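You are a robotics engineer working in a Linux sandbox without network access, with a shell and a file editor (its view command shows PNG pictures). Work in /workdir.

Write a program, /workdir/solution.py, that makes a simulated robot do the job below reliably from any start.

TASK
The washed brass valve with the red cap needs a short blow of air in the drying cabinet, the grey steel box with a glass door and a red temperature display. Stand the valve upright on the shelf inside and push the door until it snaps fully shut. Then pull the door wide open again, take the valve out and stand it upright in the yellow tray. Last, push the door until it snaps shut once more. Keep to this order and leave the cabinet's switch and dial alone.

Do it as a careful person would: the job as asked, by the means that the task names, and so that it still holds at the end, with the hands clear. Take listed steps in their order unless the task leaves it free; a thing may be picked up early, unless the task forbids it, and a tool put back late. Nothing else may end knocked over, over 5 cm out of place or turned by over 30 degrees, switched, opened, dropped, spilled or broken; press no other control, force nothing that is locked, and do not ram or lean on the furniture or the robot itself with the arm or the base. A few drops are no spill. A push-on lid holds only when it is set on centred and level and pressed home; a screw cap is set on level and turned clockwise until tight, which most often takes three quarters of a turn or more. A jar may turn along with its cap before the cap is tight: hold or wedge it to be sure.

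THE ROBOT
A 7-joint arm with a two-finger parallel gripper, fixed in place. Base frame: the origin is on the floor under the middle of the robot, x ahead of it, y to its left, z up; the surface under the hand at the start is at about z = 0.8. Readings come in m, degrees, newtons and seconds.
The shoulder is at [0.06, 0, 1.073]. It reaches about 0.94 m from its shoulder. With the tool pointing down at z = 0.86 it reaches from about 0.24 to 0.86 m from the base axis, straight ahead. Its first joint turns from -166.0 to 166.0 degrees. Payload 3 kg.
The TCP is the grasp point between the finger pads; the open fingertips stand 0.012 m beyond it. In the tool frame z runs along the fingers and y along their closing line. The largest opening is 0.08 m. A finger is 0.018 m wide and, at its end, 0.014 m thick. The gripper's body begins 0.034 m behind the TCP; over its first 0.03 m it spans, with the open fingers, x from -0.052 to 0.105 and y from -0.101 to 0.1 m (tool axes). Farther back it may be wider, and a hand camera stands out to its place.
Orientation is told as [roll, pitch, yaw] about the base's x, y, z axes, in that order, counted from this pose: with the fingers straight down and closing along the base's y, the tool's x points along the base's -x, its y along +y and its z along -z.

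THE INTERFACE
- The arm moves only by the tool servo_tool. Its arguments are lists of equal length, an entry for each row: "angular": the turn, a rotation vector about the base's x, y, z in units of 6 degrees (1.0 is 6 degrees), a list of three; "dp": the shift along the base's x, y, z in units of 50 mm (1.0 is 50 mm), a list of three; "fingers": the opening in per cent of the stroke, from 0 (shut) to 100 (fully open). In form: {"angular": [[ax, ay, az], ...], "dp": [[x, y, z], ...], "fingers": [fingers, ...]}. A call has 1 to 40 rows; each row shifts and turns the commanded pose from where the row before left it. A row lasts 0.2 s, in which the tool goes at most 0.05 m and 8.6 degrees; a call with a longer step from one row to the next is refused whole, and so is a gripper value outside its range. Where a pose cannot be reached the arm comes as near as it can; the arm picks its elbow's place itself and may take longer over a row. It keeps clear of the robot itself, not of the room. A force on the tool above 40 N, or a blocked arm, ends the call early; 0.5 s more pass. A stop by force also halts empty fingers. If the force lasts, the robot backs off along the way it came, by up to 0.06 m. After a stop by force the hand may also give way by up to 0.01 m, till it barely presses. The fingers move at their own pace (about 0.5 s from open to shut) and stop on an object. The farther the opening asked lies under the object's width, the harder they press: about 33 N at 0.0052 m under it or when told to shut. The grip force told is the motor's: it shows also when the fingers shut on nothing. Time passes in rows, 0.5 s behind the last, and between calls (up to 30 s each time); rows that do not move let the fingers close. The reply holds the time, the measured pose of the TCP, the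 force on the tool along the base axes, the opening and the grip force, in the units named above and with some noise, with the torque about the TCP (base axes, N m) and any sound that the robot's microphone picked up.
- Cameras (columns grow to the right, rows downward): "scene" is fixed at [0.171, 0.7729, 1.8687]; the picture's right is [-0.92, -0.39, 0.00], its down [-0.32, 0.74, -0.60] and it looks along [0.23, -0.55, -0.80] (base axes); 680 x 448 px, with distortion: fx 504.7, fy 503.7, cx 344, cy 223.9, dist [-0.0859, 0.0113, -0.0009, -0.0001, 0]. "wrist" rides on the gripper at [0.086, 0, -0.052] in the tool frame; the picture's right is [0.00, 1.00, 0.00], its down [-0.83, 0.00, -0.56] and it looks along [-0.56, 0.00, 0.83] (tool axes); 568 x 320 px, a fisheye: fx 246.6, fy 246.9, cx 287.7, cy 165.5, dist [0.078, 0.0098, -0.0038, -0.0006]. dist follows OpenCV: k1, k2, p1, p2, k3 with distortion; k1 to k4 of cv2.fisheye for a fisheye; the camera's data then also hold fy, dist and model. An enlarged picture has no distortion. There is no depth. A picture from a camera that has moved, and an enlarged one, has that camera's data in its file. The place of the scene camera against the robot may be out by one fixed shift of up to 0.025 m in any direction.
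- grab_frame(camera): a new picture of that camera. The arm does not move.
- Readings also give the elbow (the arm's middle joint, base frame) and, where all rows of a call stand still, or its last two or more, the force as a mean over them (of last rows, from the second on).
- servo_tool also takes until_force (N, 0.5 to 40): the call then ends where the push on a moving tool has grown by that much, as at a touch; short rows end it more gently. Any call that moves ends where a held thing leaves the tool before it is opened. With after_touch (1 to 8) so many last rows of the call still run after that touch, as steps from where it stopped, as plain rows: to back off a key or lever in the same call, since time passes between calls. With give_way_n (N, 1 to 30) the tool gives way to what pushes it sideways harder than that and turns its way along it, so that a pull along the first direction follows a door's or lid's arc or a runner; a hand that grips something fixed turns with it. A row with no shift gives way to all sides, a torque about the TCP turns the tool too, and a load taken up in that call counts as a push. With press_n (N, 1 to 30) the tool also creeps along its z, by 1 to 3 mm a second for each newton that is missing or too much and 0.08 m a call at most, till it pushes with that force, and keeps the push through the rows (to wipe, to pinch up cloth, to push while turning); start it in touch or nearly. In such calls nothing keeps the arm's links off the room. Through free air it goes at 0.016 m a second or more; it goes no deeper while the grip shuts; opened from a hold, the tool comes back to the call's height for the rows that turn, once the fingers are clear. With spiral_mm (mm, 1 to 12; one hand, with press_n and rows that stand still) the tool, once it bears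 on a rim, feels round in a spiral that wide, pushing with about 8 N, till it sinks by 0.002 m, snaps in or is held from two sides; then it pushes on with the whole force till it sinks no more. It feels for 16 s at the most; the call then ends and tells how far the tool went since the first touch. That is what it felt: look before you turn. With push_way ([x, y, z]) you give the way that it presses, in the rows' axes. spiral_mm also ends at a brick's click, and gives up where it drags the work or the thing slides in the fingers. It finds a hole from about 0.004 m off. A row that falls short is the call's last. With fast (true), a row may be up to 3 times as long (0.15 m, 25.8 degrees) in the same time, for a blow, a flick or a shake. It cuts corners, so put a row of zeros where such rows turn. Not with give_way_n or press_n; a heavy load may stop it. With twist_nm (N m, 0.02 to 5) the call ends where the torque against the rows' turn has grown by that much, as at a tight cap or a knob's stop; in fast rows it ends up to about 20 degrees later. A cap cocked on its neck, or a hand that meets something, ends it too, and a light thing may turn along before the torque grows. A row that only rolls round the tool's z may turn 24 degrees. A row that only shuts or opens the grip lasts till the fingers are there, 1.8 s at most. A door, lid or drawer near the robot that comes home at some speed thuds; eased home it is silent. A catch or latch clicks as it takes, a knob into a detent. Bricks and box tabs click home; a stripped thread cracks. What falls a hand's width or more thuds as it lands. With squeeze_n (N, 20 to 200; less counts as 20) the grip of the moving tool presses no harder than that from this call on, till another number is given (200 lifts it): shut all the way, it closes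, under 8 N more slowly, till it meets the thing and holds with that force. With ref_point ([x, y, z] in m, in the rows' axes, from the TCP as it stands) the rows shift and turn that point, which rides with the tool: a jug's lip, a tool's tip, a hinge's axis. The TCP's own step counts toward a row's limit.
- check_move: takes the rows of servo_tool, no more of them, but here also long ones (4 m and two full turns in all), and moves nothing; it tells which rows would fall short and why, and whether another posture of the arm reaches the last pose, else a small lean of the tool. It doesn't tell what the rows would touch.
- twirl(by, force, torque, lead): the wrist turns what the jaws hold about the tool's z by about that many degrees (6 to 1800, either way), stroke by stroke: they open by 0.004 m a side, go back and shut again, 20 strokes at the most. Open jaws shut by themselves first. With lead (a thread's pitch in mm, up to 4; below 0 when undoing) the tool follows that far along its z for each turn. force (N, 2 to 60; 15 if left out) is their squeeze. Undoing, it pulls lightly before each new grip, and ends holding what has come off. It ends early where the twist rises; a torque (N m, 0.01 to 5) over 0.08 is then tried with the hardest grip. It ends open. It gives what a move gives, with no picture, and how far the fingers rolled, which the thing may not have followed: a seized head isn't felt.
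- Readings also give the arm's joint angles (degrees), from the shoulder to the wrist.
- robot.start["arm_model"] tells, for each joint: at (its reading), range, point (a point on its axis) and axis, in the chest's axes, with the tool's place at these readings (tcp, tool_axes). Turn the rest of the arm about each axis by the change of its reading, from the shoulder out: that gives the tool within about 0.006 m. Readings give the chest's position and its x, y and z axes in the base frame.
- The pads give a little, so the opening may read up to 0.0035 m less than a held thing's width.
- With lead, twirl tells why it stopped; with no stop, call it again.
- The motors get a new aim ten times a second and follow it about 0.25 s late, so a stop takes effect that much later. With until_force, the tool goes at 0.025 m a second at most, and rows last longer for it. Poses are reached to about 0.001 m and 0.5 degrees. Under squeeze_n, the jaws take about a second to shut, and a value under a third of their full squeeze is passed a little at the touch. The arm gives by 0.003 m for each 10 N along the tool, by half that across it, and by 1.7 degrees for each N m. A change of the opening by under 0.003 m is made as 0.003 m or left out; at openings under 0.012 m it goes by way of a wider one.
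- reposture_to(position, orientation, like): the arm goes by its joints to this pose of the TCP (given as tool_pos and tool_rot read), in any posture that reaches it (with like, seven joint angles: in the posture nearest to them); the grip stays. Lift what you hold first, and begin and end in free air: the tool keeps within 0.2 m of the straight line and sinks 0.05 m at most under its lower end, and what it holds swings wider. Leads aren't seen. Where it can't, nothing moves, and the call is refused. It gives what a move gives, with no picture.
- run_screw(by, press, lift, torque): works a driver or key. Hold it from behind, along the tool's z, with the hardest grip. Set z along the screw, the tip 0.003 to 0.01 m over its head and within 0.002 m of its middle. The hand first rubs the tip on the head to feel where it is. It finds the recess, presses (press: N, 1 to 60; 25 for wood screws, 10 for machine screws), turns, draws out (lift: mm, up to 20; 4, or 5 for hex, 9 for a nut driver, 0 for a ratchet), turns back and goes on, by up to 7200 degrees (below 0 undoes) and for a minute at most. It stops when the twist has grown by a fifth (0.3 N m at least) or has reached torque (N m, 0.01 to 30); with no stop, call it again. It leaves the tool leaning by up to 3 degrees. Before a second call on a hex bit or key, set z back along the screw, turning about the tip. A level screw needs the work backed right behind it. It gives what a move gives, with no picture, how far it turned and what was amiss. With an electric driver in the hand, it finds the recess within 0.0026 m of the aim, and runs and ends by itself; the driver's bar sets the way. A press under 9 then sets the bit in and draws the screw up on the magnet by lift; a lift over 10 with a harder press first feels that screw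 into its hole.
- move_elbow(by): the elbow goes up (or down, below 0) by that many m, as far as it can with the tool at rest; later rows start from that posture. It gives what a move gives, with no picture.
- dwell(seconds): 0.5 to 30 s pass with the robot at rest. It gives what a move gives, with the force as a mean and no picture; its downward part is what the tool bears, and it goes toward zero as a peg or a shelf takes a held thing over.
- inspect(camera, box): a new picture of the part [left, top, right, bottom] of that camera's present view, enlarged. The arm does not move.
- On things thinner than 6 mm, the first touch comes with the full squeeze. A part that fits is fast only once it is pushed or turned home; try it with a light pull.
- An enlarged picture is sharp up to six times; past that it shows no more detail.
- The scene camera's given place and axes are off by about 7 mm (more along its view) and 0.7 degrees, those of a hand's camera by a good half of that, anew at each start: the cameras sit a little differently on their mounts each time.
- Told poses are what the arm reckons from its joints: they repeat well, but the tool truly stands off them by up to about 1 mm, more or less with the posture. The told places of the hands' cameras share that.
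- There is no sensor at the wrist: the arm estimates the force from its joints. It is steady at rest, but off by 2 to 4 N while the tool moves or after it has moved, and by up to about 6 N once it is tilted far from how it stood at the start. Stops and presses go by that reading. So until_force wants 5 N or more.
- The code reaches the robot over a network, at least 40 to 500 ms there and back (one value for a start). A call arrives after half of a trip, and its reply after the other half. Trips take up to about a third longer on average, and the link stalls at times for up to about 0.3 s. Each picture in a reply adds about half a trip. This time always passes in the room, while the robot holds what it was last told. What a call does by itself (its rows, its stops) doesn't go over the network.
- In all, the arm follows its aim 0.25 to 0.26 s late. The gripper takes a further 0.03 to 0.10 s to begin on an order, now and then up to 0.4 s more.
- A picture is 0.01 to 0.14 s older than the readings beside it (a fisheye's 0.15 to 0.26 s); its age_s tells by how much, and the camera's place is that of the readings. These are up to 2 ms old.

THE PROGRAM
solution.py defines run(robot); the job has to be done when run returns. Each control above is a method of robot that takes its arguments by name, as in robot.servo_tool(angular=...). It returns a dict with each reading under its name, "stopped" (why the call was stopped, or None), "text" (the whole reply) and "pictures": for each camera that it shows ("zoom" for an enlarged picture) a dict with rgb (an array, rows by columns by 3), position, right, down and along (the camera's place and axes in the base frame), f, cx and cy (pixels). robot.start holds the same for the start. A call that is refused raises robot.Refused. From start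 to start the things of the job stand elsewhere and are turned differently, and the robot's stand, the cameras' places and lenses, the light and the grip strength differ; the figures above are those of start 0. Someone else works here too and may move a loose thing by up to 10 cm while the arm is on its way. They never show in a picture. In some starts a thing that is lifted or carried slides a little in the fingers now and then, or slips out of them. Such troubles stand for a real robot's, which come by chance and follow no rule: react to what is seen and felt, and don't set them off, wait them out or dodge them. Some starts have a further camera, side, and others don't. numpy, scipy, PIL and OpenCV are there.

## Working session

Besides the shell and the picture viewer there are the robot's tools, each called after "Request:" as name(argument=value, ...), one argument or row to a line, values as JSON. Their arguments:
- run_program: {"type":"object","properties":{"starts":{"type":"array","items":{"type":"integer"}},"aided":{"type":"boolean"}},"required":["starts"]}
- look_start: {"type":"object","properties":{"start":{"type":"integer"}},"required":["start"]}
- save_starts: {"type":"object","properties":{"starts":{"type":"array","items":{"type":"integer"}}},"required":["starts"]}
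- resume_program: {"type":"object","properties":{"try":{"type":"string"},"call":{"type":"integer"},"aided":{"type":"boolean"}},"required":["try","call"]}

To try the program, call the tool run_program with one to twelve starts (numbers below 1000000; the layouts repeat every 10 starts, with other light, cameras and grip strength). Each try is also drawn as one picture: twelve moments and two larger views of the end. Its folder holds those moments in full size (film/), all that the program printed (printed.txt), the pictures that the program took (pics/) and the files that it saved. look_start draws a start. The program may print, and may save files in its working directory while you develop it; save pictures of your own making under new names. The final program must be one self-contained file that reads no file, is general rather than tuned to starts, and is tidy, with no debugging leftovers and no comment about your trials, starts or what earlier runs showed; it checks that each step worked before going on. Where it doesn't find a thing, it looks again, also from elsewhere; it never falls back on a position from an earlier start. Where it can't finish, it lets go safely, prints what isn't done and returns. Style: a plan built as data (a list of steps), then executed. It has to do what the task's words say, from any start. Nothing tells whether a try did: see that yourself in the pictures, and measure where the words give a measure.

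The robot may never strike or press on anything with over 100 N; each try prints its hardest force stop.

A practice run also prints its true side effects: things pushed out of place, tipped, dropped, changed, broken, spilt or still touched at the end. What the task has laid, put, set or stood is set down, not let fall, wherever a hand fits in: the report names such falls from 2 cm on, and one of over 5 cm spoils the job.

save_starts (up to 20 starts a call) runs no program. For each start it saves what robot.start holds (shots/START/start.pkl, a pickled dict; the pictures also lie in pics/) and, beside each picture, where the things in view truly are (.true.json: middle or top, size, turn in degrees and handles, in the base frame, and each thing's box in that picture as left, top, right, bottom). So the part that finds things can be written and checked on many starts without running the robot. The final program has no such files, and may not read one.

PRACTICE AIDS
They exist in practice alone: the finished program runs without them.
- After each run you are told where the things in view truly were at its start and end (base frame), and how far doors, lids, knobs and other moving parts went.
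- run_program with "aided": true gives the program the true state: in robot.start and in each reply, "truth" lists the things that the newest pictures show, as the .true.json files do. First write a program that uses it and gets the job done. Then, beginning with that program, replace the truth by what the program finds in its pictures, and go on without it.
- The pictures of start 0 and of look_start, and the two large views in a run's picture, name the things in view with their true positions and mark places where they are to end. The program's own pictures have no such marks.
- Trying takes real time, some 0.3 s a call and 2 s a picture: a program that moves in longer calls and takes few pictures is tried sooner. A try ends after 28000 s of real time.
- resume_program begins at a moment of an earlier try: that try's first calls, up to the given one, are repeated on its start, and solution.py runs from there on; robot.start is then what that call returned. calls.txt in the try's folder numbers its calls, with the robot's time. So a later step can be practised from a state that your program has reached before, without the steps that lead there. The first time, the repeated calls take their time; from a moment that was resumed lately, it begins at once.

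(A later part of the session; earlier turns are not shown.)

```bash
cd /workdir && cat src/b_plan.py
```

```text
# ---------------------------------------------------------------- the arm and its routes

# A waypoint is a row of numbers. Heading and pitch give the way the fingers point (pitch 90
# is straight down); with roll 180 the camera rides on top of the hand, with roll 0 under it.
# A valve in the hand is held at the height HELD, and is upright when the pitch equals SLANT.
HEADING, PITCH, ROLL, OPENING, DOOR, CONTACT, SLANT, HELD = range(3, 11)
FREE, AT_DOOR, AT_VALVE, CARRYING = range(4)


def waypoint(position, heading, pitch, roll, opening, door, contact=FREE):
    return np.array([*position, heading, pitch, roll, opening, door, contact, 0.0, 0.0], float)


def changed(point, shift=0.0, **columns):
    """A copy of a waypoint, shifted and with some of its columns replaced."""
    names = {"z": 2, "heading": HEADING, "pitch": PITCH, "opening": OPENING, "contact": CONTACT,
             "slant": SLANT, "held": HELD}
    point = point.copy()
    point[:3] += shift
    for name, value in columns.items():
        point[names[name]] = value
    return point


def held_axis(points):
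    """The way from the held valve's foot to its cap, for one waypoint or an array of them."""
    heading, lean = np.radians(points[..., HEADING]), np.radians(points[..., PITCH] - points[..., SLANT])
    return np.stack([np.cos(heading) * np.sin(lean), np.sin(heading) * np.sin(lean), np.cos(lean)], -1)


def tool_axes(points):
    """The tool's x, y and z as matrix columns, for one waypoint or an array of them."""
    heading, pitch, roll = (np.radians(points[..., k]) for k in (HEADING, PITCH, ROLL))
    z = np.stack([np.cos(heading) * np.cos(pitch), np.sin(heading) * np.cos(pitch),
                  -np.sin(pitch)], -1)
    left = np.stack([-np.sin(heading), np.cos(heading), np.zeros_like(heading)], -1)
    y = np.cos(roll)[..., None] * left - np.sin(roll)[..., None] * np.cross(left, z)
    return np.stack([np.cross(y, z), y, z], -1)


def backed(point, distance, **columns):
    """A waypoint drawn back along the fingers."""
    return changed(point, -distance * tool_axes(point)[:, 2], **columns)


def steps_between(a, b, length, angle):
    change = b - a
    turn = np.linalg.norm(change[..., HEADING:OPENING], axis=-1)
    shift = np.linalg.norm(change[..., :3], axis=-1)
    return max(1, int(np.ceil(np.max(np.maximum(shift / length, turn / angle)) - 1e-6)))


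def rotation_vectors(matrices):
    return Rotation.from_matrix(matrices).as_rotvec()


# Spheres (x, y, z, radius) that cover the arm when all joints read zero, from the shoulder,
# each with the number of joints that move it.
ARM_SPHERES = np.array([
    (1, 0, -0.07, 0, 0.06), (2, 0, 0.07, 0, 0.06),
    (2, 0, 0, 0.12, 0.06), (2, 0, 0, 0.18, 0.06), (3, 0, 0, 0.25, 0.06),
    (3, 0.082, 0.06, 0.316, 0.056), (4, 0.082, -0.06, 0.316, 0.056), (4, 0, 0, 0.4, 0.06),
    (5, 0, 0, 0.47, 0.06), (5, 0, 0.05, 0.52, 0.045), (5, 0, 0.08, 0.57, 0.036),
    (5, 0, 0.09, 0.62, 0.036), (5, 0, 0.08, 0.7, 0.055), (5, 0, 0.02, 0.7, 0.055),
    (6, -0.088, 0, 0.655, 0.05), (6, -0.088, 0, 0.7, 0.05), (6, -0.088, 0, 0.74, 0.047),
    (7, -0.088, 0, 0.775, 0.047),
])
WRIST_SPHERES = 6            # the last ones of ARM_SPHERES, which can reach the robot's stand
# Spheres in the tool frame: the gripper's body, the boxes on it and the camera.
BODY_SPHERES = np.array(
    [(x, y, -0.045, 0.012) for x in (-0.01, 0.01) for y in np.linspace(-0.092, 0.092, 9)]
    + [(0, y, -0.078, 0.03) for y in np.linspace(-0.076, 0.076, 5)]
    + [(0, y, -0.12, 0.025) for y in (-0.085, -0.05, 0.05, 0.085)]
    + [(-0.042, y, z, 0.013) for y in (-0.007, 0.007) for z in (-0.048, -0.067)]
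    + [(0.091, 0, -0.059, 0.019), (0.06, 0, -0.07, 0.012)])
# Spheres on the fingers: side, distance from the pad's face, z and radius.
FINGER_SPHERES = np.array([(side, *sphere) for side in (-1, 1)
                           for sphere in ((0.006, 0.003, 0.011), (0.018, -0.022, 0.012))])
# The robot's own stand as boxes in the base frame: plate, column, mast and the mast's head.
STAND_BOXES = np.array([
    (-0.19, 0.19, -0.14, 0.22, 0.6, 0.745), (-0.01, 0.13, -0.07, 0.07, 0.7, 1.13),
    (-0.18, -0.12, 0.135, 0.195, 0.7, 1.5), (-0.21, -0.08, 0.06, 0.26, 1.46, 1.64),
])


def box_distance(points, boxes):
    """Distance of each point to the nearest of some boxes; below zero inside one."""
    nearest = np.full(points.shape[:-1], np.inf, np.float32)
    x, y, z = (np.ascontiguousarray(points[..., k], np.float32) for k in range(3))
    for x0, x1, y0, y1, z0, z1 in boxes.astype(np.float32):
        a, b, c = np.maximum(x0 - x, x - x1), np.maximum(y0 - y, y - y1), np.maximum(z0 - z, z - z1)
        outside = np.sqrt(np.maximum(a, 0) ** 2 + np.maximum(b, 0) ** 2 + np.maximum(c, 0) ** 2)
        nearest = np.minimum(nearest, outside + np.minimum(np.maximum(np.maximum(a, b), c), 0))
    return nearest


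class Arm:
    """Kinematics of the arm, for many postures at once. Joint angles are in radians here."""

    def __init__(self, start):
        model = start["arm_model"]
        chest = np.array(start["chest position"])
        self.limits = np.radians(model["range"])
        self.points = np.array(model["point"]) + chest
        self.axes = np.array(model["axis"])
        self.axes /= np.linalg.norm(self.axes, axis=1, keepdims=True)
        self.tcp, self.tool = np.array(model["tcp"]) + chest, np.array(model["tool_axes"]).T
        self.shoulder = self.points[0].copy()
        turns, shifts = self.links(-np.radians([model["at"]]))
        self.tcp, self.tool = turns[0, 7] @ self.tcp + shifts[0, 7], turns[0, 7] @ self.tool
        self.points = np.einsum("jab,jb->ja", turns[0, :7], self.points) + shifts[0, :7]
        self.axes = np.einsum("jab,jb->ja", turns[0, :7], self.axes)

    def links(self, q):
        """The turn and shift of each link against the posture that the model holds."""
        turns, shifts = np.empty((len(q), 8, 3, 3)), np.zeros((len(q), 8, 3))
        turns[:, 0] = np.eye(3)
        for j, (point, axis) in enumerate(zip(self.points, self.axes)):
            cross = np.cross(np.eye(3), axis)
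            angle = q[:, j, None, None]
            turn = np.eye(3) + np.sin(angle) * cross + (1 - np.cos(angle)) * (cross @ cross)
            turns[:, j + 1] = turns[:, j] @ turn
            shifts[:, j + 1] = shifts[:, j] + (turns[:, j] - turns[:, j + 1]) @ point
        return turns, shifts

    def pose(self, q):
        turns, shifts = self.links(q)
        return turns[:, 7] @ self.tcp + shifts[:, 7], turns[:, 7] @ self.tool

    def follow(self, q, position, axes, rounds=3):
        """Go to the poses with the least joint motion, as the servo does; also tell the miss."""
        for done in range(rounds + 1):
            turns, shifts = self.links(q)
            tcp = turns[:, 7] @ self.tcp + shifts[:, 7]
            now = turns[:, 7] @ self.tool
            error = np.c_[position - tcp, np.cross(now, axes, axis=1).sum(2) / 2]
            if done == rounds:
                return q, np.linalg.norm(error * [1, 1, 1, 0.2, 0.2, 0.2], axis=1)
            points = np.einsum("njab,jb->nja", turns[:, :7], self.points) + shifts[:, :7]
            spins = np.einsum("njab,jb->nja", turns[:, :7], self.axes)
            jacobian = np.concatenate([np.cross(spins, tcp[:, None] - points), spins], 2)
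            normal = jacobian.transpose(0, 2, 1) @ jacobian + 1e-4 * np.eye(6)
            step = (jacobian @ np.linalg.solve(normal, error[..., None]))[..., 0]
            q = q + np.clip(step, -0.3, 0.3)

    def postures(self, points, rng):
        """A posture for each waypoint, found from a random guess with the elbow up."""
        position, axes = points[:, :3], tool_axes(points)
        bearing = np.arctan2(*(position - 0.2 * axes[:, :, 2] - self.shoulder).T[1::-1])
        swing = np.radians(rng.uniform(-85, 85, len(points)))
        q = np.radians(rng.uniform([0, -50, 0, 90, -140, 20, 0], [0, 20, 0, 140, 140, 110, 0],
                                   (len(points), 7)))
        q[:, 0], q[:, 2] = bearing + swing, -swing
        middle = self.limits.mean(1)
        for _ in range(4):
            twist = self.pose(q)[1].transpose(0, 2, 1) @ axes
            q[:, 6] += np.arctan2(twist[:, 1, 0] - twist[:, 0, 1], twist[:, 0, 0] + twist[:, 1, 1])
            q, miss = self.follow(q, position, axes, 4)
            q = (q - middle + np.pi) % (2 * np.pi) + middle - np.pi
        return q, miss

    def joint_room(self, q):
        """Degrees left to the nearest joint limit, or to a stretched elbow."""
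        room = np.minimum(q - self.limits[:, 0], self.limits[:, 1] - q).min(1)
        return np.minimum(np.degrees(room), np.degrees(q[:, 3]) - 30)

    def spheres(self, q):
        turns, shifts = self.links(q)
        link = ARM_SPHERES[:, 0].astype(int)
        centres = ARM_SPHERES[:, 1:4] + self.shoulder
        return np.einsum("nsab,sb->nsa", turns[:, link], centres) + shifts[:, link]


@dataclass
class Room:
    """What the arm has to keep clear of. Till the cabinet is found, that is all but high air."""
    cabinet: Cabinet = None
    tray: Tray = None
    valve: Valve = None

    def gaps(self, points, door, leaf=True):
        """Distance of points [route, sphere] to the things that stand on the bench."""
        if self.cabinet is None:
            aside = np.hypot(points[..., 0] - 0.06, points[..., 1])
            return np.maximum(points[..., 2] - (BENCH_Z + 0.38), 0.3 - aside)
        local = self.cabinet.from_base(points)
        c, s = np.cos(np.radians(door))[:, None], np.sin(np.radians(door))[:, None]
        x, y, z = local[..., 0], local[..., 1], local[..., 2]
        on_door = np.stack([-s * x - c * y, s * y - c * x, z], -1)
        to_door = np.where(np.reshape(leaf, (-1, 1)), box_distance(on_door, DOOR_BOXES), np.inf)
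        gap = np.minimum(box_distance(local, np.r_[CABINET_BOXES, NEIGHBOUR_BOXES]), to_door)
        return gap if self.tray is None else np.minimum(gap, self.tray.gaps(points))

    def floor_gaps(self, points):
        if self.cabinet is None:
            return np.full(points.shape[:-1], np.inf)
        return box_distance(self.cabinet.from_base(points), FLOOR_BOXES)

    def valve_gaps(self, points, contact):
        """Distance of points [route, sphere] to the valve, as long as it is not in the hand."""
        if self.valve is None:
            return np.full(points.shape[:-1], np.inf)
        heights = np.clip((points - self.valve.foot) @ self.valve.axis, 0.012, 0.104)
        gap = np.linalg.norm(points - self.valve.at(heights[..., None]), axis=-1) - 0.018
        return np.where(contact[:, None] < AT_VALVE, gap, np.inf)

    def hand_clearance(self, points, axes):
        """The least gap between the things and the hand, with what it carries.

        Gaps that are known closely, such as that from the fingers to the bench, count for more.
        """
        door, contact = points[:, DOOR], points[:, CONTACT]
        body = points[:, None, :3] + BODY_SPHERES[:, :3] @ axes.transpose(0, 2, 1)
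        spread = (FINGER_SPHERES[:, 1] + points[:, OPENING, None] / 2) * FINGER_SPHERES[:, 0]
        fingers = (points[:, None, :3] + spread[..., None] * axes[:, None, :, 1]
                   + FINGER_SPHERES[:, 2, None] * axes[:, None, :, 2])
        body_size, finger_size = BODY_SPHERES[:, 3], FINGER_SPHERES[:, 3]
        at_door = contact == AT_DOOR
        gaps = [np.minimum(self.gaps(body, door), self.floor_gaps(body)) - body_size,
                box_distance(body, STAND_BOXES) - body_size - 0.02,
                2.5 * (self.valve_gaps(body, contact) - body_size),
                self.gaps(fingers, door, ~at_door) - finger_size + 0.015 * at_door[:, None],
                4 * (self.floor_gaps(fingers) - finger_size),
                2.5 * (self.valve_gaps(fingers, contact) - finger_size)]
        if (contact == CARRYING).any():
            along = np.array([0.02, 0.058, 0.096]) - points[:, HELD, None]
            load = points[:, None, :3] + along[..., None] * held_axis(points)[:, None]
            gap = np.minimum(self.gaps(load, door), self.floor_gaps(load)) - 0.021
            gaps.append(np.where(contact[:, None] == CARRYING, 1.5 * gap, np.inf))
        return np.concatenate(gaps, 1).min(1)

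    def arm_clearance(self, spheres, points):
        """The least gap between the arm's links and the things or the robot's stand."""
        links, wrist = spheres[:, 2:], spheres[:, -WRIST_SPHERES:]
        gap = np.minimum(self.gaps(links, points[:, DOOR]), self.floor_gaps(links))
        gap = np.minimum(gap, self.valve_gaps(links, points[:, CONTACT]))
        gap = np.minimum(gap, box_distance(links, STAND_BOXES[2:]) - 0.015) - ARM_SPHERES[2:, 4]
        stand = box_distance(wrist, STAND_BOXES) - ARM_SPHERES[-WRIST_SPHERES:, 4] - 0.015
        return np.minimum(gap.min(1), stand.min(1))


@dataclass
class Route:
    """Named legs, each a list of waypoints, and the posture to begin them in, if one is set."""
    legs: dict
    cost: float = 0.0
    posture: np.ndarray = None
    score: float = 0.0

    def __getitem__(self, name):
        return self.legs[name]

    def points(self):
        return np.array([point for leg in self.legs.values() for point in leg])


LEAST_GAP, LEAST_JOINT_ROOM = 0.004, 4.0


def crowding(gap):
    return np.exp(-np.minimum(gap, 0.2) / 0.012)


def rank_routes(arm, room, routes, step=0.03, most=250, tries=4000):
    """Those of the routes that can be driven, best first. All must have as many waypoints.

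    A route without a posture to begin in is tried in several, and may come back more than once.
    """
    if not routes:
        return []
    corners = np.array([route.points() for route in routes]).transpose(1, 0, 2)
    path = [corners[0]]
    for a, b in zip(corners, corners[1:]):
        count = steps_between(a, b, step, 330 * step)
        for share in np.arange(1, count + 1) / count:
            path.append(a + share * (b - a))
            path[-1][:, CONTACT] = b[:, CONTACT]

    rng = np.random.default_rng(0)
    alive = np.arange(len(routes))
    hand_gaps = np.zeros((len(routes), len(path)))
    for k in rng.permutation(len(path)):
        points = path[k][alive]
        axes = tool_axes(points)
        hand_gaps[alive, k] = room.hand_clearance(points, axes)
        reach = np.linalg.norm(points[:, :3] - 0.207 * axes[:, :, 2] - arm.shoulder, axis=1)
        alive = alive[(hand_gaps[alive, k] > LEAST_GAP) & (reach > 0.17) & (reach < 0.805)]
        if not len(alive):
            return []
    own = np.array([route.cost for route in routes])

    if routes[0].posture is None:
        promise = own[alive] + crowding(hand_gaps[alive]).max(1)
        alive = alive[np.argsort(promise + rng.random(len(alive)))[:most]]
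        alive = np.repeat(alive, tries // len(alive))
        q, _ = arm.postures(path[0][alive], rng)
    else:
        q = np.radians([routes[k].posture for k in alive])
    first, _ = arm.follow(q, path[0][alive, :3], tool_axes(path[0][alive]))
    q = first
    tally = np.tile([np.inf, np.inf, 0.0, 0.0], (len(alive), 1))   # gap, joint room, strain, jump
    for k, points in enumerate(path):
        points = points[alive]
        before = q
        q, miss = arm.follow(q, points[:, :3], tool_axes(points), 2)
        gap = np.minimum(room.arm_clearance(arm.spheres(q), points), hand_gaps[alive, k])
        joint_room = arm.joint_room(q)
        tally[:, :2] = np.minimum(tally[:, :2], np.c_[gap, joint_room])
        tally[:, 2] += crowding(gap) + np.exp(-np.maximum(joint_room, 0) / 12)
        tally[:, 3] = np.maximum(tally[:, 3], np.abs(q - before).max(1))
        good = (miss < 0.002) & (gap > LEAST_GAP) & (joint_room > LEAST_JOINT_ROOM)
        alive, q, first, tally = alive[good], q[good], first[good], tally[good]
        if not len(alive):
            return []
    gap, joint_room, strain, jump = tally.T
    scores = (own[alive] + 1.5 * crowding(gap) + np.exp(-joint_room / 12) + 2 * strain / len(path)
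              + np.maximum(jump - 0.25, 0))
    out = [Route(routes[alive[k]].legs, own[alive[k]], np.degrees(first[k]), scores[k])
            for k in np.argsort(scores)]
    for r, k in zip(out, np.argsort(scores)): r.gap, r.joint_room = gap[k], joint_room[k]  # DEV
    return out


def joint_path(arm, room, first, last, opening):
    """Postures that lead from one to the other well clear of everything, or None."""
    ends = np.radians([first, last])
    door = room.cabinet.door if room.cabinet else 0.0

    def clearance(q):
        position, axes = arm.pose(q)
        points = np.tile(waypoint(UP, 0, 0, 0, opening, door), (len(q), 1))
        points[:, :3] = position
        spheres = arm.spheres(q)
        hand = position[:, None] + BODY_SPHERES[:, :3] @ axes.transpose(0, 2, 1)
        hand = np.concatenate([hand, position[:, None]], 1)
        own = np.linalg.norm(hand[:, :, None] - spheres[:, None, :-WRIST_SPHERES], axis=-1)
        return np.min([room.hand_clearance(points, axes),
                       room.arm_clearance(spheres, points), own.min((1, 2)) - 0.06,
                       hand[..., 2].min(1) - BENCH_Z - 0.15, position[:, 0] + 0.1], axis=0)

    at_ends = clearance(ends) - 0.004

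    def free(q):
        apart = np.abs(q[:, None] - ends).max(2)
        return clearance(q) > np.minimum((at_ends + 0.06 * apart).min(1), 0.04)

    rng = np.random.default_rng(1)
    for spread in (0.5, 0.8, 1.1):
        nodes = ends[0] + rng.uniform(-0.2, 1.2, (600, 1)).clip(0, 1) * (ends[1] - ends[0])
        nodes += rng.normal(0, spread, nodes.shape) * rng.uniform(0.3, 1, (600, 1))
        nodes = nodes[arm.joint_room(nodes) > 8]
        nodes = np.r_[ends, nodes[free(nodes)][:200]]
        weights = [1.5, 2, 1.2, 1.2, 0.7, 0.7, 0.4]
        lengths = np.linalg.norm((nodes[:, None] - nodes) * weights, axis=2) + 0.1
        checked = set()
        for _ in range(500):
            before = dijkstra(lengths, indices=1, return_predecessors=True)[1]
            if before[0] < 0:
                break
            chain = [0]
            while chain[-1] != 1:
                chain.append(before[chain[-1]])
            for a, b in zip(chain, chain[1:]):
                if (a, b) not in checked:
                    count = int(np.abs(nodes[a] - nodes[b]).max() / 0.04) + 2
                    if not free(np.linspace(nodes[a], nodes[b], count)).all():
                        lengths[a, b] = lengths[b, a] = 0
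                        break
                    checked.add((a, b))
            else:
                return np.degrees(nodes[chain])
    return None
```

```bash
cd /workdir && cat src/c_routes.py src/d_hand.py
```

```text
# ---------------------------------------------------------------- families of routes

UNDER, ON_TOP = 0.0, 180.0
CAMERA_TILT = 34.2
GRIP_SLANTS = (15.0, 25.0, 33.0)
SHELF_SPOT = np.array([0.09, SHELF_MIDDLE_Y, SHELF_Z])
LANE_X = -0.125
CLEARANCE, RELEASE = 0.022, 0.06
# Ways to carry the valve: the lane's x, and how high over the bench the valve's foot goes,
# first into the tray and then along the lane.
CARRY_WAYS = [(x, *heights) for x in (-0.075, LANE_X, -0.16)
              for heights in ((0.047, CLEARANCE), (0.095, CLEARANCE), (0.095, 0.095))]
LYING_WAYS = [(way, 0.0) for way in (-90.0, -135.0, 180.0, 135.0, 90.0)]
AJAR, WIDE_OPEN = 24.0, 100.0


def view_routes(eye, target, roll, opening, door):
    """Poses that put the hand's camera near this place and aim it at the target."""
    routes = []
    for *offset, twist in product((-0.07, 0.0, 0.07), (-0.07, 0.0, 0.07), (0.0, 0.07),
                                  (-15.0, 0.0, 15.0)):
        sight = target - eye - offset
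        dip = np.degrees(np.arctan2(-sight[2], np.hypot(*sight[:2])))
        pitch = dip + CAMERA_TILT * np.cos(np.radians(roll))
        point = waypoint(eye + offset, heading_of(sight) + twist, pitch, roll, opening, door)
        point[:3] -= tool_axes(point) @ CAMERA_PLACE
        routes.append(Route({"view": [point]}, 5 * np.linalg.norm(offset) + abs(twist) / 50))
    return routes


def surface_at(room, place):
    """The name and height of what a thing at this place rests on."""
    x, y, z = room.cabinet.from_base(place)
    if x > 0.037 and -0.36 < y < 0 and z > SHELF_Z - 0.015:
        return "shelf", room.cabinet.origin[2] + SHELF_Z
    if room.tray is not None and (np.abs(room.tray.from_base(place)[:2]) < TRAY_HALF).all():
        return "tray", room.cabinet.origin[2] + TRAY_FLOOR_Z
    return "bench", room.cabinet.origin[2]


def lane(room, margin, x=LANE_X):
    """Places on the open strip of bench that leads along the cabinet's front to the tray."""
    places = room.cabinet.to_base([(x, y, 0) for y in np.arange(-0.14, -0.7, -0.02)])
    if room.tray is None:
        return places[:12]
    return places[:max(1, np.logical_and.accumulate(room.tray.gaps(places) > margin).sum())]


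def perched(point, z, **columns):
    """The waypoint at the height that puts the lowest part of the held valve at this z."""
    point = changed(point, **columns)
    rise = held_axis(point)[2]
    below = max(point[HELD] * rise, (point[HELD] - VALVE_HEIGHT) * rise)
    return changed(point, z=z + below + 0.02 * np.sqrt(1 - min(rise ** 2, 1)))


def stand_off(room, point, distance):
    """The hand drawn back along its fingers, and from there out of the cabinet or else up."""
    back = backed(point, distance)
    x, y, _ = room.cabinet.from_base(back[:3])
    if x > -0.05 and -0.36 < y < 0:
        return back, changed(back, (-0.06 - x) * level(room.cabinet.yaw))
    return back, changed(back, 0.08 * UP)


def way_to_lane(room, grip, x, hop, travel):
    """Four waypoints that lift the valve and bring it to the lane, at the height of travel.

    In and next to the tray it goes up by the hop first.
    """
    bench = room.cabinet.origin[2]
    upright = held_axis(grip)[2] > 0.98
    places = lane(room, 0.075 if upright else 0.13, x)
    onward = (places[np.argmin(np.linalg.norm(places - grip[:3], axis=1))] - grip[:3]) * [1, 1, 0]
    lifted = changed(grip, (CLEARANCE if upright else 0.012) * UP)
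    if room.tray is not None and room.tray.gaps(grip[:3] * [1, 1, 0] + bench * UP) < 0.11:
        free = changed(grip, z=max(perched(grip, bench + hop)[2], grip[2] + CLEARANCE))
    else:
        free = changed(grip, CLEARANCE * UP + onward * min(1, 0.06 / (np.linalg.norm(onward) + 1e-6)))
    gate = changed(grip, onward, z=free[2], contact=CARRYING)
    return [lifted, free, gate, perched(gate, bench + travel)]


def grips(room, slants=(), pitches=(), heights=(GRIP_HEIGHT,)):
    """Routes that come to the valve with the fingers on either side of its body."""
    valve, routes = room.valve, []
    upright = valve.lean < 1
    first = room.cabinet.yaw if upright else heading_of(valve.axis)
    for heading in first + np.arange(-180.0, 180, 12 if upright else 20):
        askew = abs(valve.axis @ level(heading + 90))
        lean = np.degrees(np.arctan2(valve.axis @ level(heading), valve.axis[2]))
        openings = (OPEN,) if upright or askew > 0.1 else (OPEN, 0.056)
        for pitch, held, opening in product([*pitches, *(lean + np.array(slants))], heights, openings):
            if askew < 0.7 and 10 < pitch < 122:
                point = waypoint(valve.at(held), heading, pitch, ON_TOP, opening, room.cabinet.door)
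                grip = backed(point, 0.003, slant=pitch - lean, held=held)
                ready, view = stand_off(room, grip, 0.06 if upright else 0.04)
                cost = 1.5 * askew + 8 * abs(held - 0.05) + 10 * (OPEN - opening)
                routes.append(Route({"view": [view], "ready": [ready], "grip": [grip]}, cost))
    return routes


def release_legs(room, down):
    """The legs that bring the valve down to where this waypoint holds it, and leave it there."""
    release = changed(down, opening=RELEASE)
    return {"over": [changed(down, CLEARANCE * UP)], "down": [down], "release": [release],
            "back": list(stand_off(room, release, 0.05))}


def setting_at(room, place, heading, slant, held, lean=0.0):
    """The waypoint that holds the valve at rest at this place, standing or lying."""
    point = waypoint(place, heading, slant + lean, ON_TOP, BARREL_WIDTH, room.cabinet.door, AT_VALVE)
    return perched(point, place[2], slant=slant, held=held)


def carry_route(room, pick, down, cost, way):
    """The route of a grip, carried on along the lane to set the valve down."""
    grip = changed(pick["grip"][0], opening=BARREL_WIDTH, contact=AT_VALVE)
    down = changed(down, heading=grip[HEADING] + wrap(down[HEADING] - grip[HEADING]))
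    x, hop, travel = way
    out, back_in = way_to_lane(room, grip, *way), way_to_lane(room, down, *way)
    along = [perched(point, room.cabinet.origin[2] + travel)
             for point in np.linspace(out[3], back_in[3], 5)[1:]]
    legs = {**pick.legs, "lift": out[:1], "carry": out[1:] + along,
            "near": [back_in[2], changed(back_in[1], contact=CARRYING)], **release_legs(room, down)}
    cost += pick.cost + abs(down[HEADING] - grip[HEADING]) / 600 + 2 * abs(x - LANE_X) + 3 * hop + 8 * travel
    return Route(legs, cost, pick.posture)


def few_of_each(routes, count):
    """Ranked routes thinned to this many postures for each route and side of the wrist."""
    kinds = {}
    for route in routes:
        kinds.setdefault((id(route.legs), route.posture[6] > 0), []).append(route)
    return [route for kind in kinds.values() for route in kind[::max(1, len(kind) // (2 * count))][:count]]


def carry_routes(arm, room, pairs):
    """Ranked routes for the more promising of these (promise, grip, setting, cost)."""
    rng = np.random.default_rng(4)
    ways = rng.integers(len(CARRY_WAYS), size=1800)
    order = np.tile(np.arange(len(pairs)), 4)
    order = order[np.argsort([pairs[k][0] for k in order] - rng.gumbel(0, 0.5, len(order)))]
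    routes = [carry_route(room, *pairs[k][1:], CARRY_WAYS[way]) for k, way in zip(order, ways)]
    return rank_routes(arm, room, rank_routes(arm, room, routes)[:80], step=0.01)


def standing_routes(arm, room, spots):
    """Ranked routes that stand the valve on one of the spots, given as (place, cost)."""
    picks = few_of_each(rank_routes(arm, room, grips(room, GRIP_SLANTS)), 5)
    if not picks:
        return []
    headings = room.cabinet.yaw + np.arange(-180.0, 180, 12)
    ends = [Route(release_legs(room, setting_at(room, place, heading, slant, GRIP_HEIGHT)), cost)
            for (place, cost), heading, slant in product(spots, headings, GRIP_SLANTS)]
    ends = few_of_each(rank_routes(arm, room, ends, 0.015, 600, 7200), 1)
    return carry_routes(arm, room, [
        (pick.score + end.score + np.abs(pick.posture - end.posture)[[4, 6]].sum() / 80,
         pick, end["down"][0], end.cost)
        for pick, end in product(picks, ends) if abs(end["down"][0][SLANT] - pick["grip"][0][SLANT]) < 1])


def laying_routes(arm, room):
    """Ranked routes that take the fallen valve as they can and lay it down on the open lane."""
    picks = grips(room, pitches=(42.0, 52.0, 64.0, 78.0, 90.0, 105.0), heights=(0.02, 0.045, 0.071))
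    picks = few_of_each(rank_routes(arm, room, picks, 0.015), 3)[:150]
    pairs = []
    for pick, place, (way, cost) in product(picks, lane(room, 0.16)[4:13:4], LYING_WAYS):
        pitch, slant, held = pick["grip"][0][[PITCH, SLANT, HELD]]
        lean = 90.0 if pitch > slant else -90.0
        down = setting_at(room, place, room.cabinet.yaw + way + 90 - lean, slant, held, lean)
        turn = abs(wrap(down[HEADING] - pick["grip"][0][HEADING]))
        pairs.append((pick.score + cost + turn / 120, pick, down, cost))
    return carry_routes(arm, room, pairs)


def door_angles(first, last, count=12):
    return np.linspace(first, last, count + 1)


def edge_routes(arm, cabinet, goal):
    """Routes that swing the door to this angle with shut fingers behind its top rail."""
    side = 1.0 if goal < cabinet.door else -1.0
    face = 0.0 if side > 0 else DOOR_INSIDE
    height = DOOR_TOP - 0.011
    routes = []
    for first_along, last_along, pitch, roll, twist in product(
            (0.2, 0.26, 0.32), (0.26, 0.32), (90.0, 75.0), (0.0, ON_TOP), (-40.0, 0.0, 40.0)):
        sweep = []
        for door in door_angles(cabinet.door + 6 * side, goal):
            along = first_along + (last_along - first_along) * len(sweep) / 12
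            position = cabinet.on_door([along, face + 0.012 * side, height], door)
            heading = heading_of(position - arm.shoulder) + twist
            swung = min(door, cabinet.door) if side > 0 else max(door, cabinet.door)
            sweep.append(waypoint(position, heading, pitch, roll, SHUT, swung, AT_DOOR))
        off = changed(sweep[-1], cabinet.on_door([0, 0.025 * side, 0], goal) - cabinet.origin)
        legs = {"over": [changed(sweep[0], 0.05 * UP, contact=FREE)], "ready": [changed(sweep[0], contact=FREE)],
                "sweep": sweep[1:], "off": [off, changed(off, 0.06 * UP)]}
        routes.append(Route(legs, 0.5 * (0.32 - first_along) + 6 * (0.32 - last_along)))
    return routes


def handle_routes(cabinet, goal):
    """Routes that take the handle and pull the door to this angle; the bar turns in the grip."""
    routes = []
    for first_slant, swivel, (pitch, roll, height) in product(
            (-24.0, -12.0, 0.0, 12.0, 24.0), (0.0, 12.0, 24.0),
            ((5.0, ON_TOP, 0.19), (20.0, ON_TOP, 0.2), (10.0, 0.0, 0.19), (25.0, 0.0, 0.2),
             (40.0, 0.0, 0.21), (52.0, 0.0, 0.212))):
        pull = []
        for door in door_angles(cabinet.door, goal):
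            slant = first_slant + swivel * len(pull) / 12
            position = cabinet.on_door([HANDLE_ALONG, HANDLE_OUT, height], door)
            pull.append(waypoint(position, cabinet.yaw - door + slant, pitch, roll, 0.01, door,
                                 AT_DOOR))
        grip = changed(pull[0], opening=0.045)
        view = backed(grip, 0.09, contact=FREE)
        loose = changed(pull[-1], opening=0.035)
        off = changed(loose, -0.07 * level(loose[HEADING]))
        legs = {"view": [view], "grip": [grip], "pull": pull[1:],
                "release": [loose], "off": [off]}
        routes.append(Route(legs, abs(first_slant) / 150 + swivel / 60))
    return routes


# ---------------------------------------------------------------- driving the robot

TOOL_AT_ZERO = np.diag([-1.0, 1.0, -1.0])


class Hand:
    """Drives the tool through waypoints and keeps the newest readings."""

    def __init__(self, robot):
        self.robot, self.reading = robot, robot.start
        self.arm = Arm(robot.start)
        self.opening = OPEN
        self.aim = self.position, self.axes      # the commanded pose, where rows go on from
        self.heard = ""

    @property
    def position(self):
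        return np.array(self.reading["tool_pos"])

    @property
    def axes(self):
        turn = Rotation.from_euler("xyz", self.reading["tool_rot"], degrees=True)
        return turn.as_matrix() @ TOOL_AT_ZERO

    @property
    def joints(self):
        return np.array(self.reading["joint angles"])

    @property
    def force(self):
        return np.array(self.reading.get("mean force", self.reading["ft_force"]))

    @property
    def width(self):
        return self.reading["grip_width"]

    def where(self, like):
        """The commanded pose as a waypoint, with its angles near those of the given one."""
        position, axes = self.aim
        left = axes[:, 1] * np.cos(np.radians(like[ROLL]))
        heading = like[HEADING] + wrap(heading_of(left) - 90 - like[HEADING])
        pitch = np.degrees(np.arctan2(-axes[2, 2], axes[:, 2] @ level(heading)))
        return changed(like, position - like[:3], heading=heading, pitch=pitch)

    def note(self, reading):
        self.reading = reading
        self.heard += reading["text"]
        return reading["stopped"]

    def rows(self, points, length):
        """Shifts and turns that lead from the commanded pose through the waypoints."""
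        path = [self.where(points[0])]
        for point in points:
            count = steps_between(path[-1], point, length, min(6.0, 250 * length))
            path += list(np.linspace(path[-1], point, count + 1)[1:])
        path = np.array(path)
        axes = tool_axes(path)
        axes[0] = self.aim[1]
        return np.diff(path[:, :3], axis=0), rotation_vectors(axes[1:] @ axes[:-1].transpose(0, 2, 1))

    def servo(self, shifts, turns, **options):
        """Run the rows; tell why they stopped early, if they did."""
        for k in range(0, len(shifts), 40):
            part = slice(k, k + 40)
            stopped = self.note(self.robot.servo_tool(
                dp=(shifts[part] / 0.05).tolist(), angular=(np.degrees(turns[part]) / 6).tolist(),
                fingers=[100 * self.opening / OPEN] * len(shifts[part]), **options))
            if stopped:
                self.aim = self.position, self.axes
                return stopped
            axes = self.aim[1]
            for turn in Rotation.from_rotvec(turns[part]).as_matrix():
                axes = turn @ axes
            self.aim = self.aim[0] + shifts[part].sum(0), axes
        return None

    def drive(self, points, length=0.025, **options):
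        """Go through the waypoints in rows of this length; tell why it stopped early, if so."""
        return self.servo(*self.rows(points, length), **options)

    def go(self, points, length=0.025):
        """Go through the waypoints in free air, all the way."""
        stopped = self.drive(points, length)
        if stopped or np.linalg.norm(self.position - points[-1][:3]) > 0.008:
            self.aim = self.position, self.axes
            raise Trouble(f"the hand did not get through ({stopped or 'it fell short'})")

    def shift(self, by, length=0.025, **options):
        count = max(1, int(np.ceil(np.linalg.norm(by) / length)))
        return self.servo(np.tile(by / count, (count, 1)), np.zeros((count, 3)), **options)

    def fingers(self, opening, **options):
        self.opening = opening
        self.servo(np.zeros((3, 3)), np.zeros((3, 3)), **options)

    def take_posture(self, postures):
        """Go by the joints through these postures, in stretches that are nearly straight."""
        for a, b in zip(postures, postures[1:]):
            tcp, _ = self.arm.pose(np.radians(np.linspace(a, b, 9)))
            bulge = np.linalg.norm(tcp - np.linspace(tcp[0], tcp[-1], 9), axis=1).max()
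            if bulge > 0.04 or np.abs(b - a).max() > 70:
                self.take_posture([a, (a + b) / 2, b])
                continue
            position, axes = self.arm.pose(np.radians([b]))
            angles = Rotation.from_matrix(axes[0] @ TOOL_AT_ZERO).as_euler("xyz", degrees=True)
            try:
                stopped = self.note(self.robot.reposture_to(
                    position=position[0].tolist(), orientation=angles.tolist(), like=b.tolist()))
            except self.robot.Refused as refusal:
                raise Trouble(f"the arm refused a posture ({refusal})") from None
            self.aim = self.position, self.axes
            print('   like', b.round(1), 'off', (self.joints - b).round(1), (self.position-position[0]).round(4))
            if stopped or np.abs(self.joints - b).max() > 15:
                raise Trouble(f"the arm did not reach a posture ({stopped})")
```

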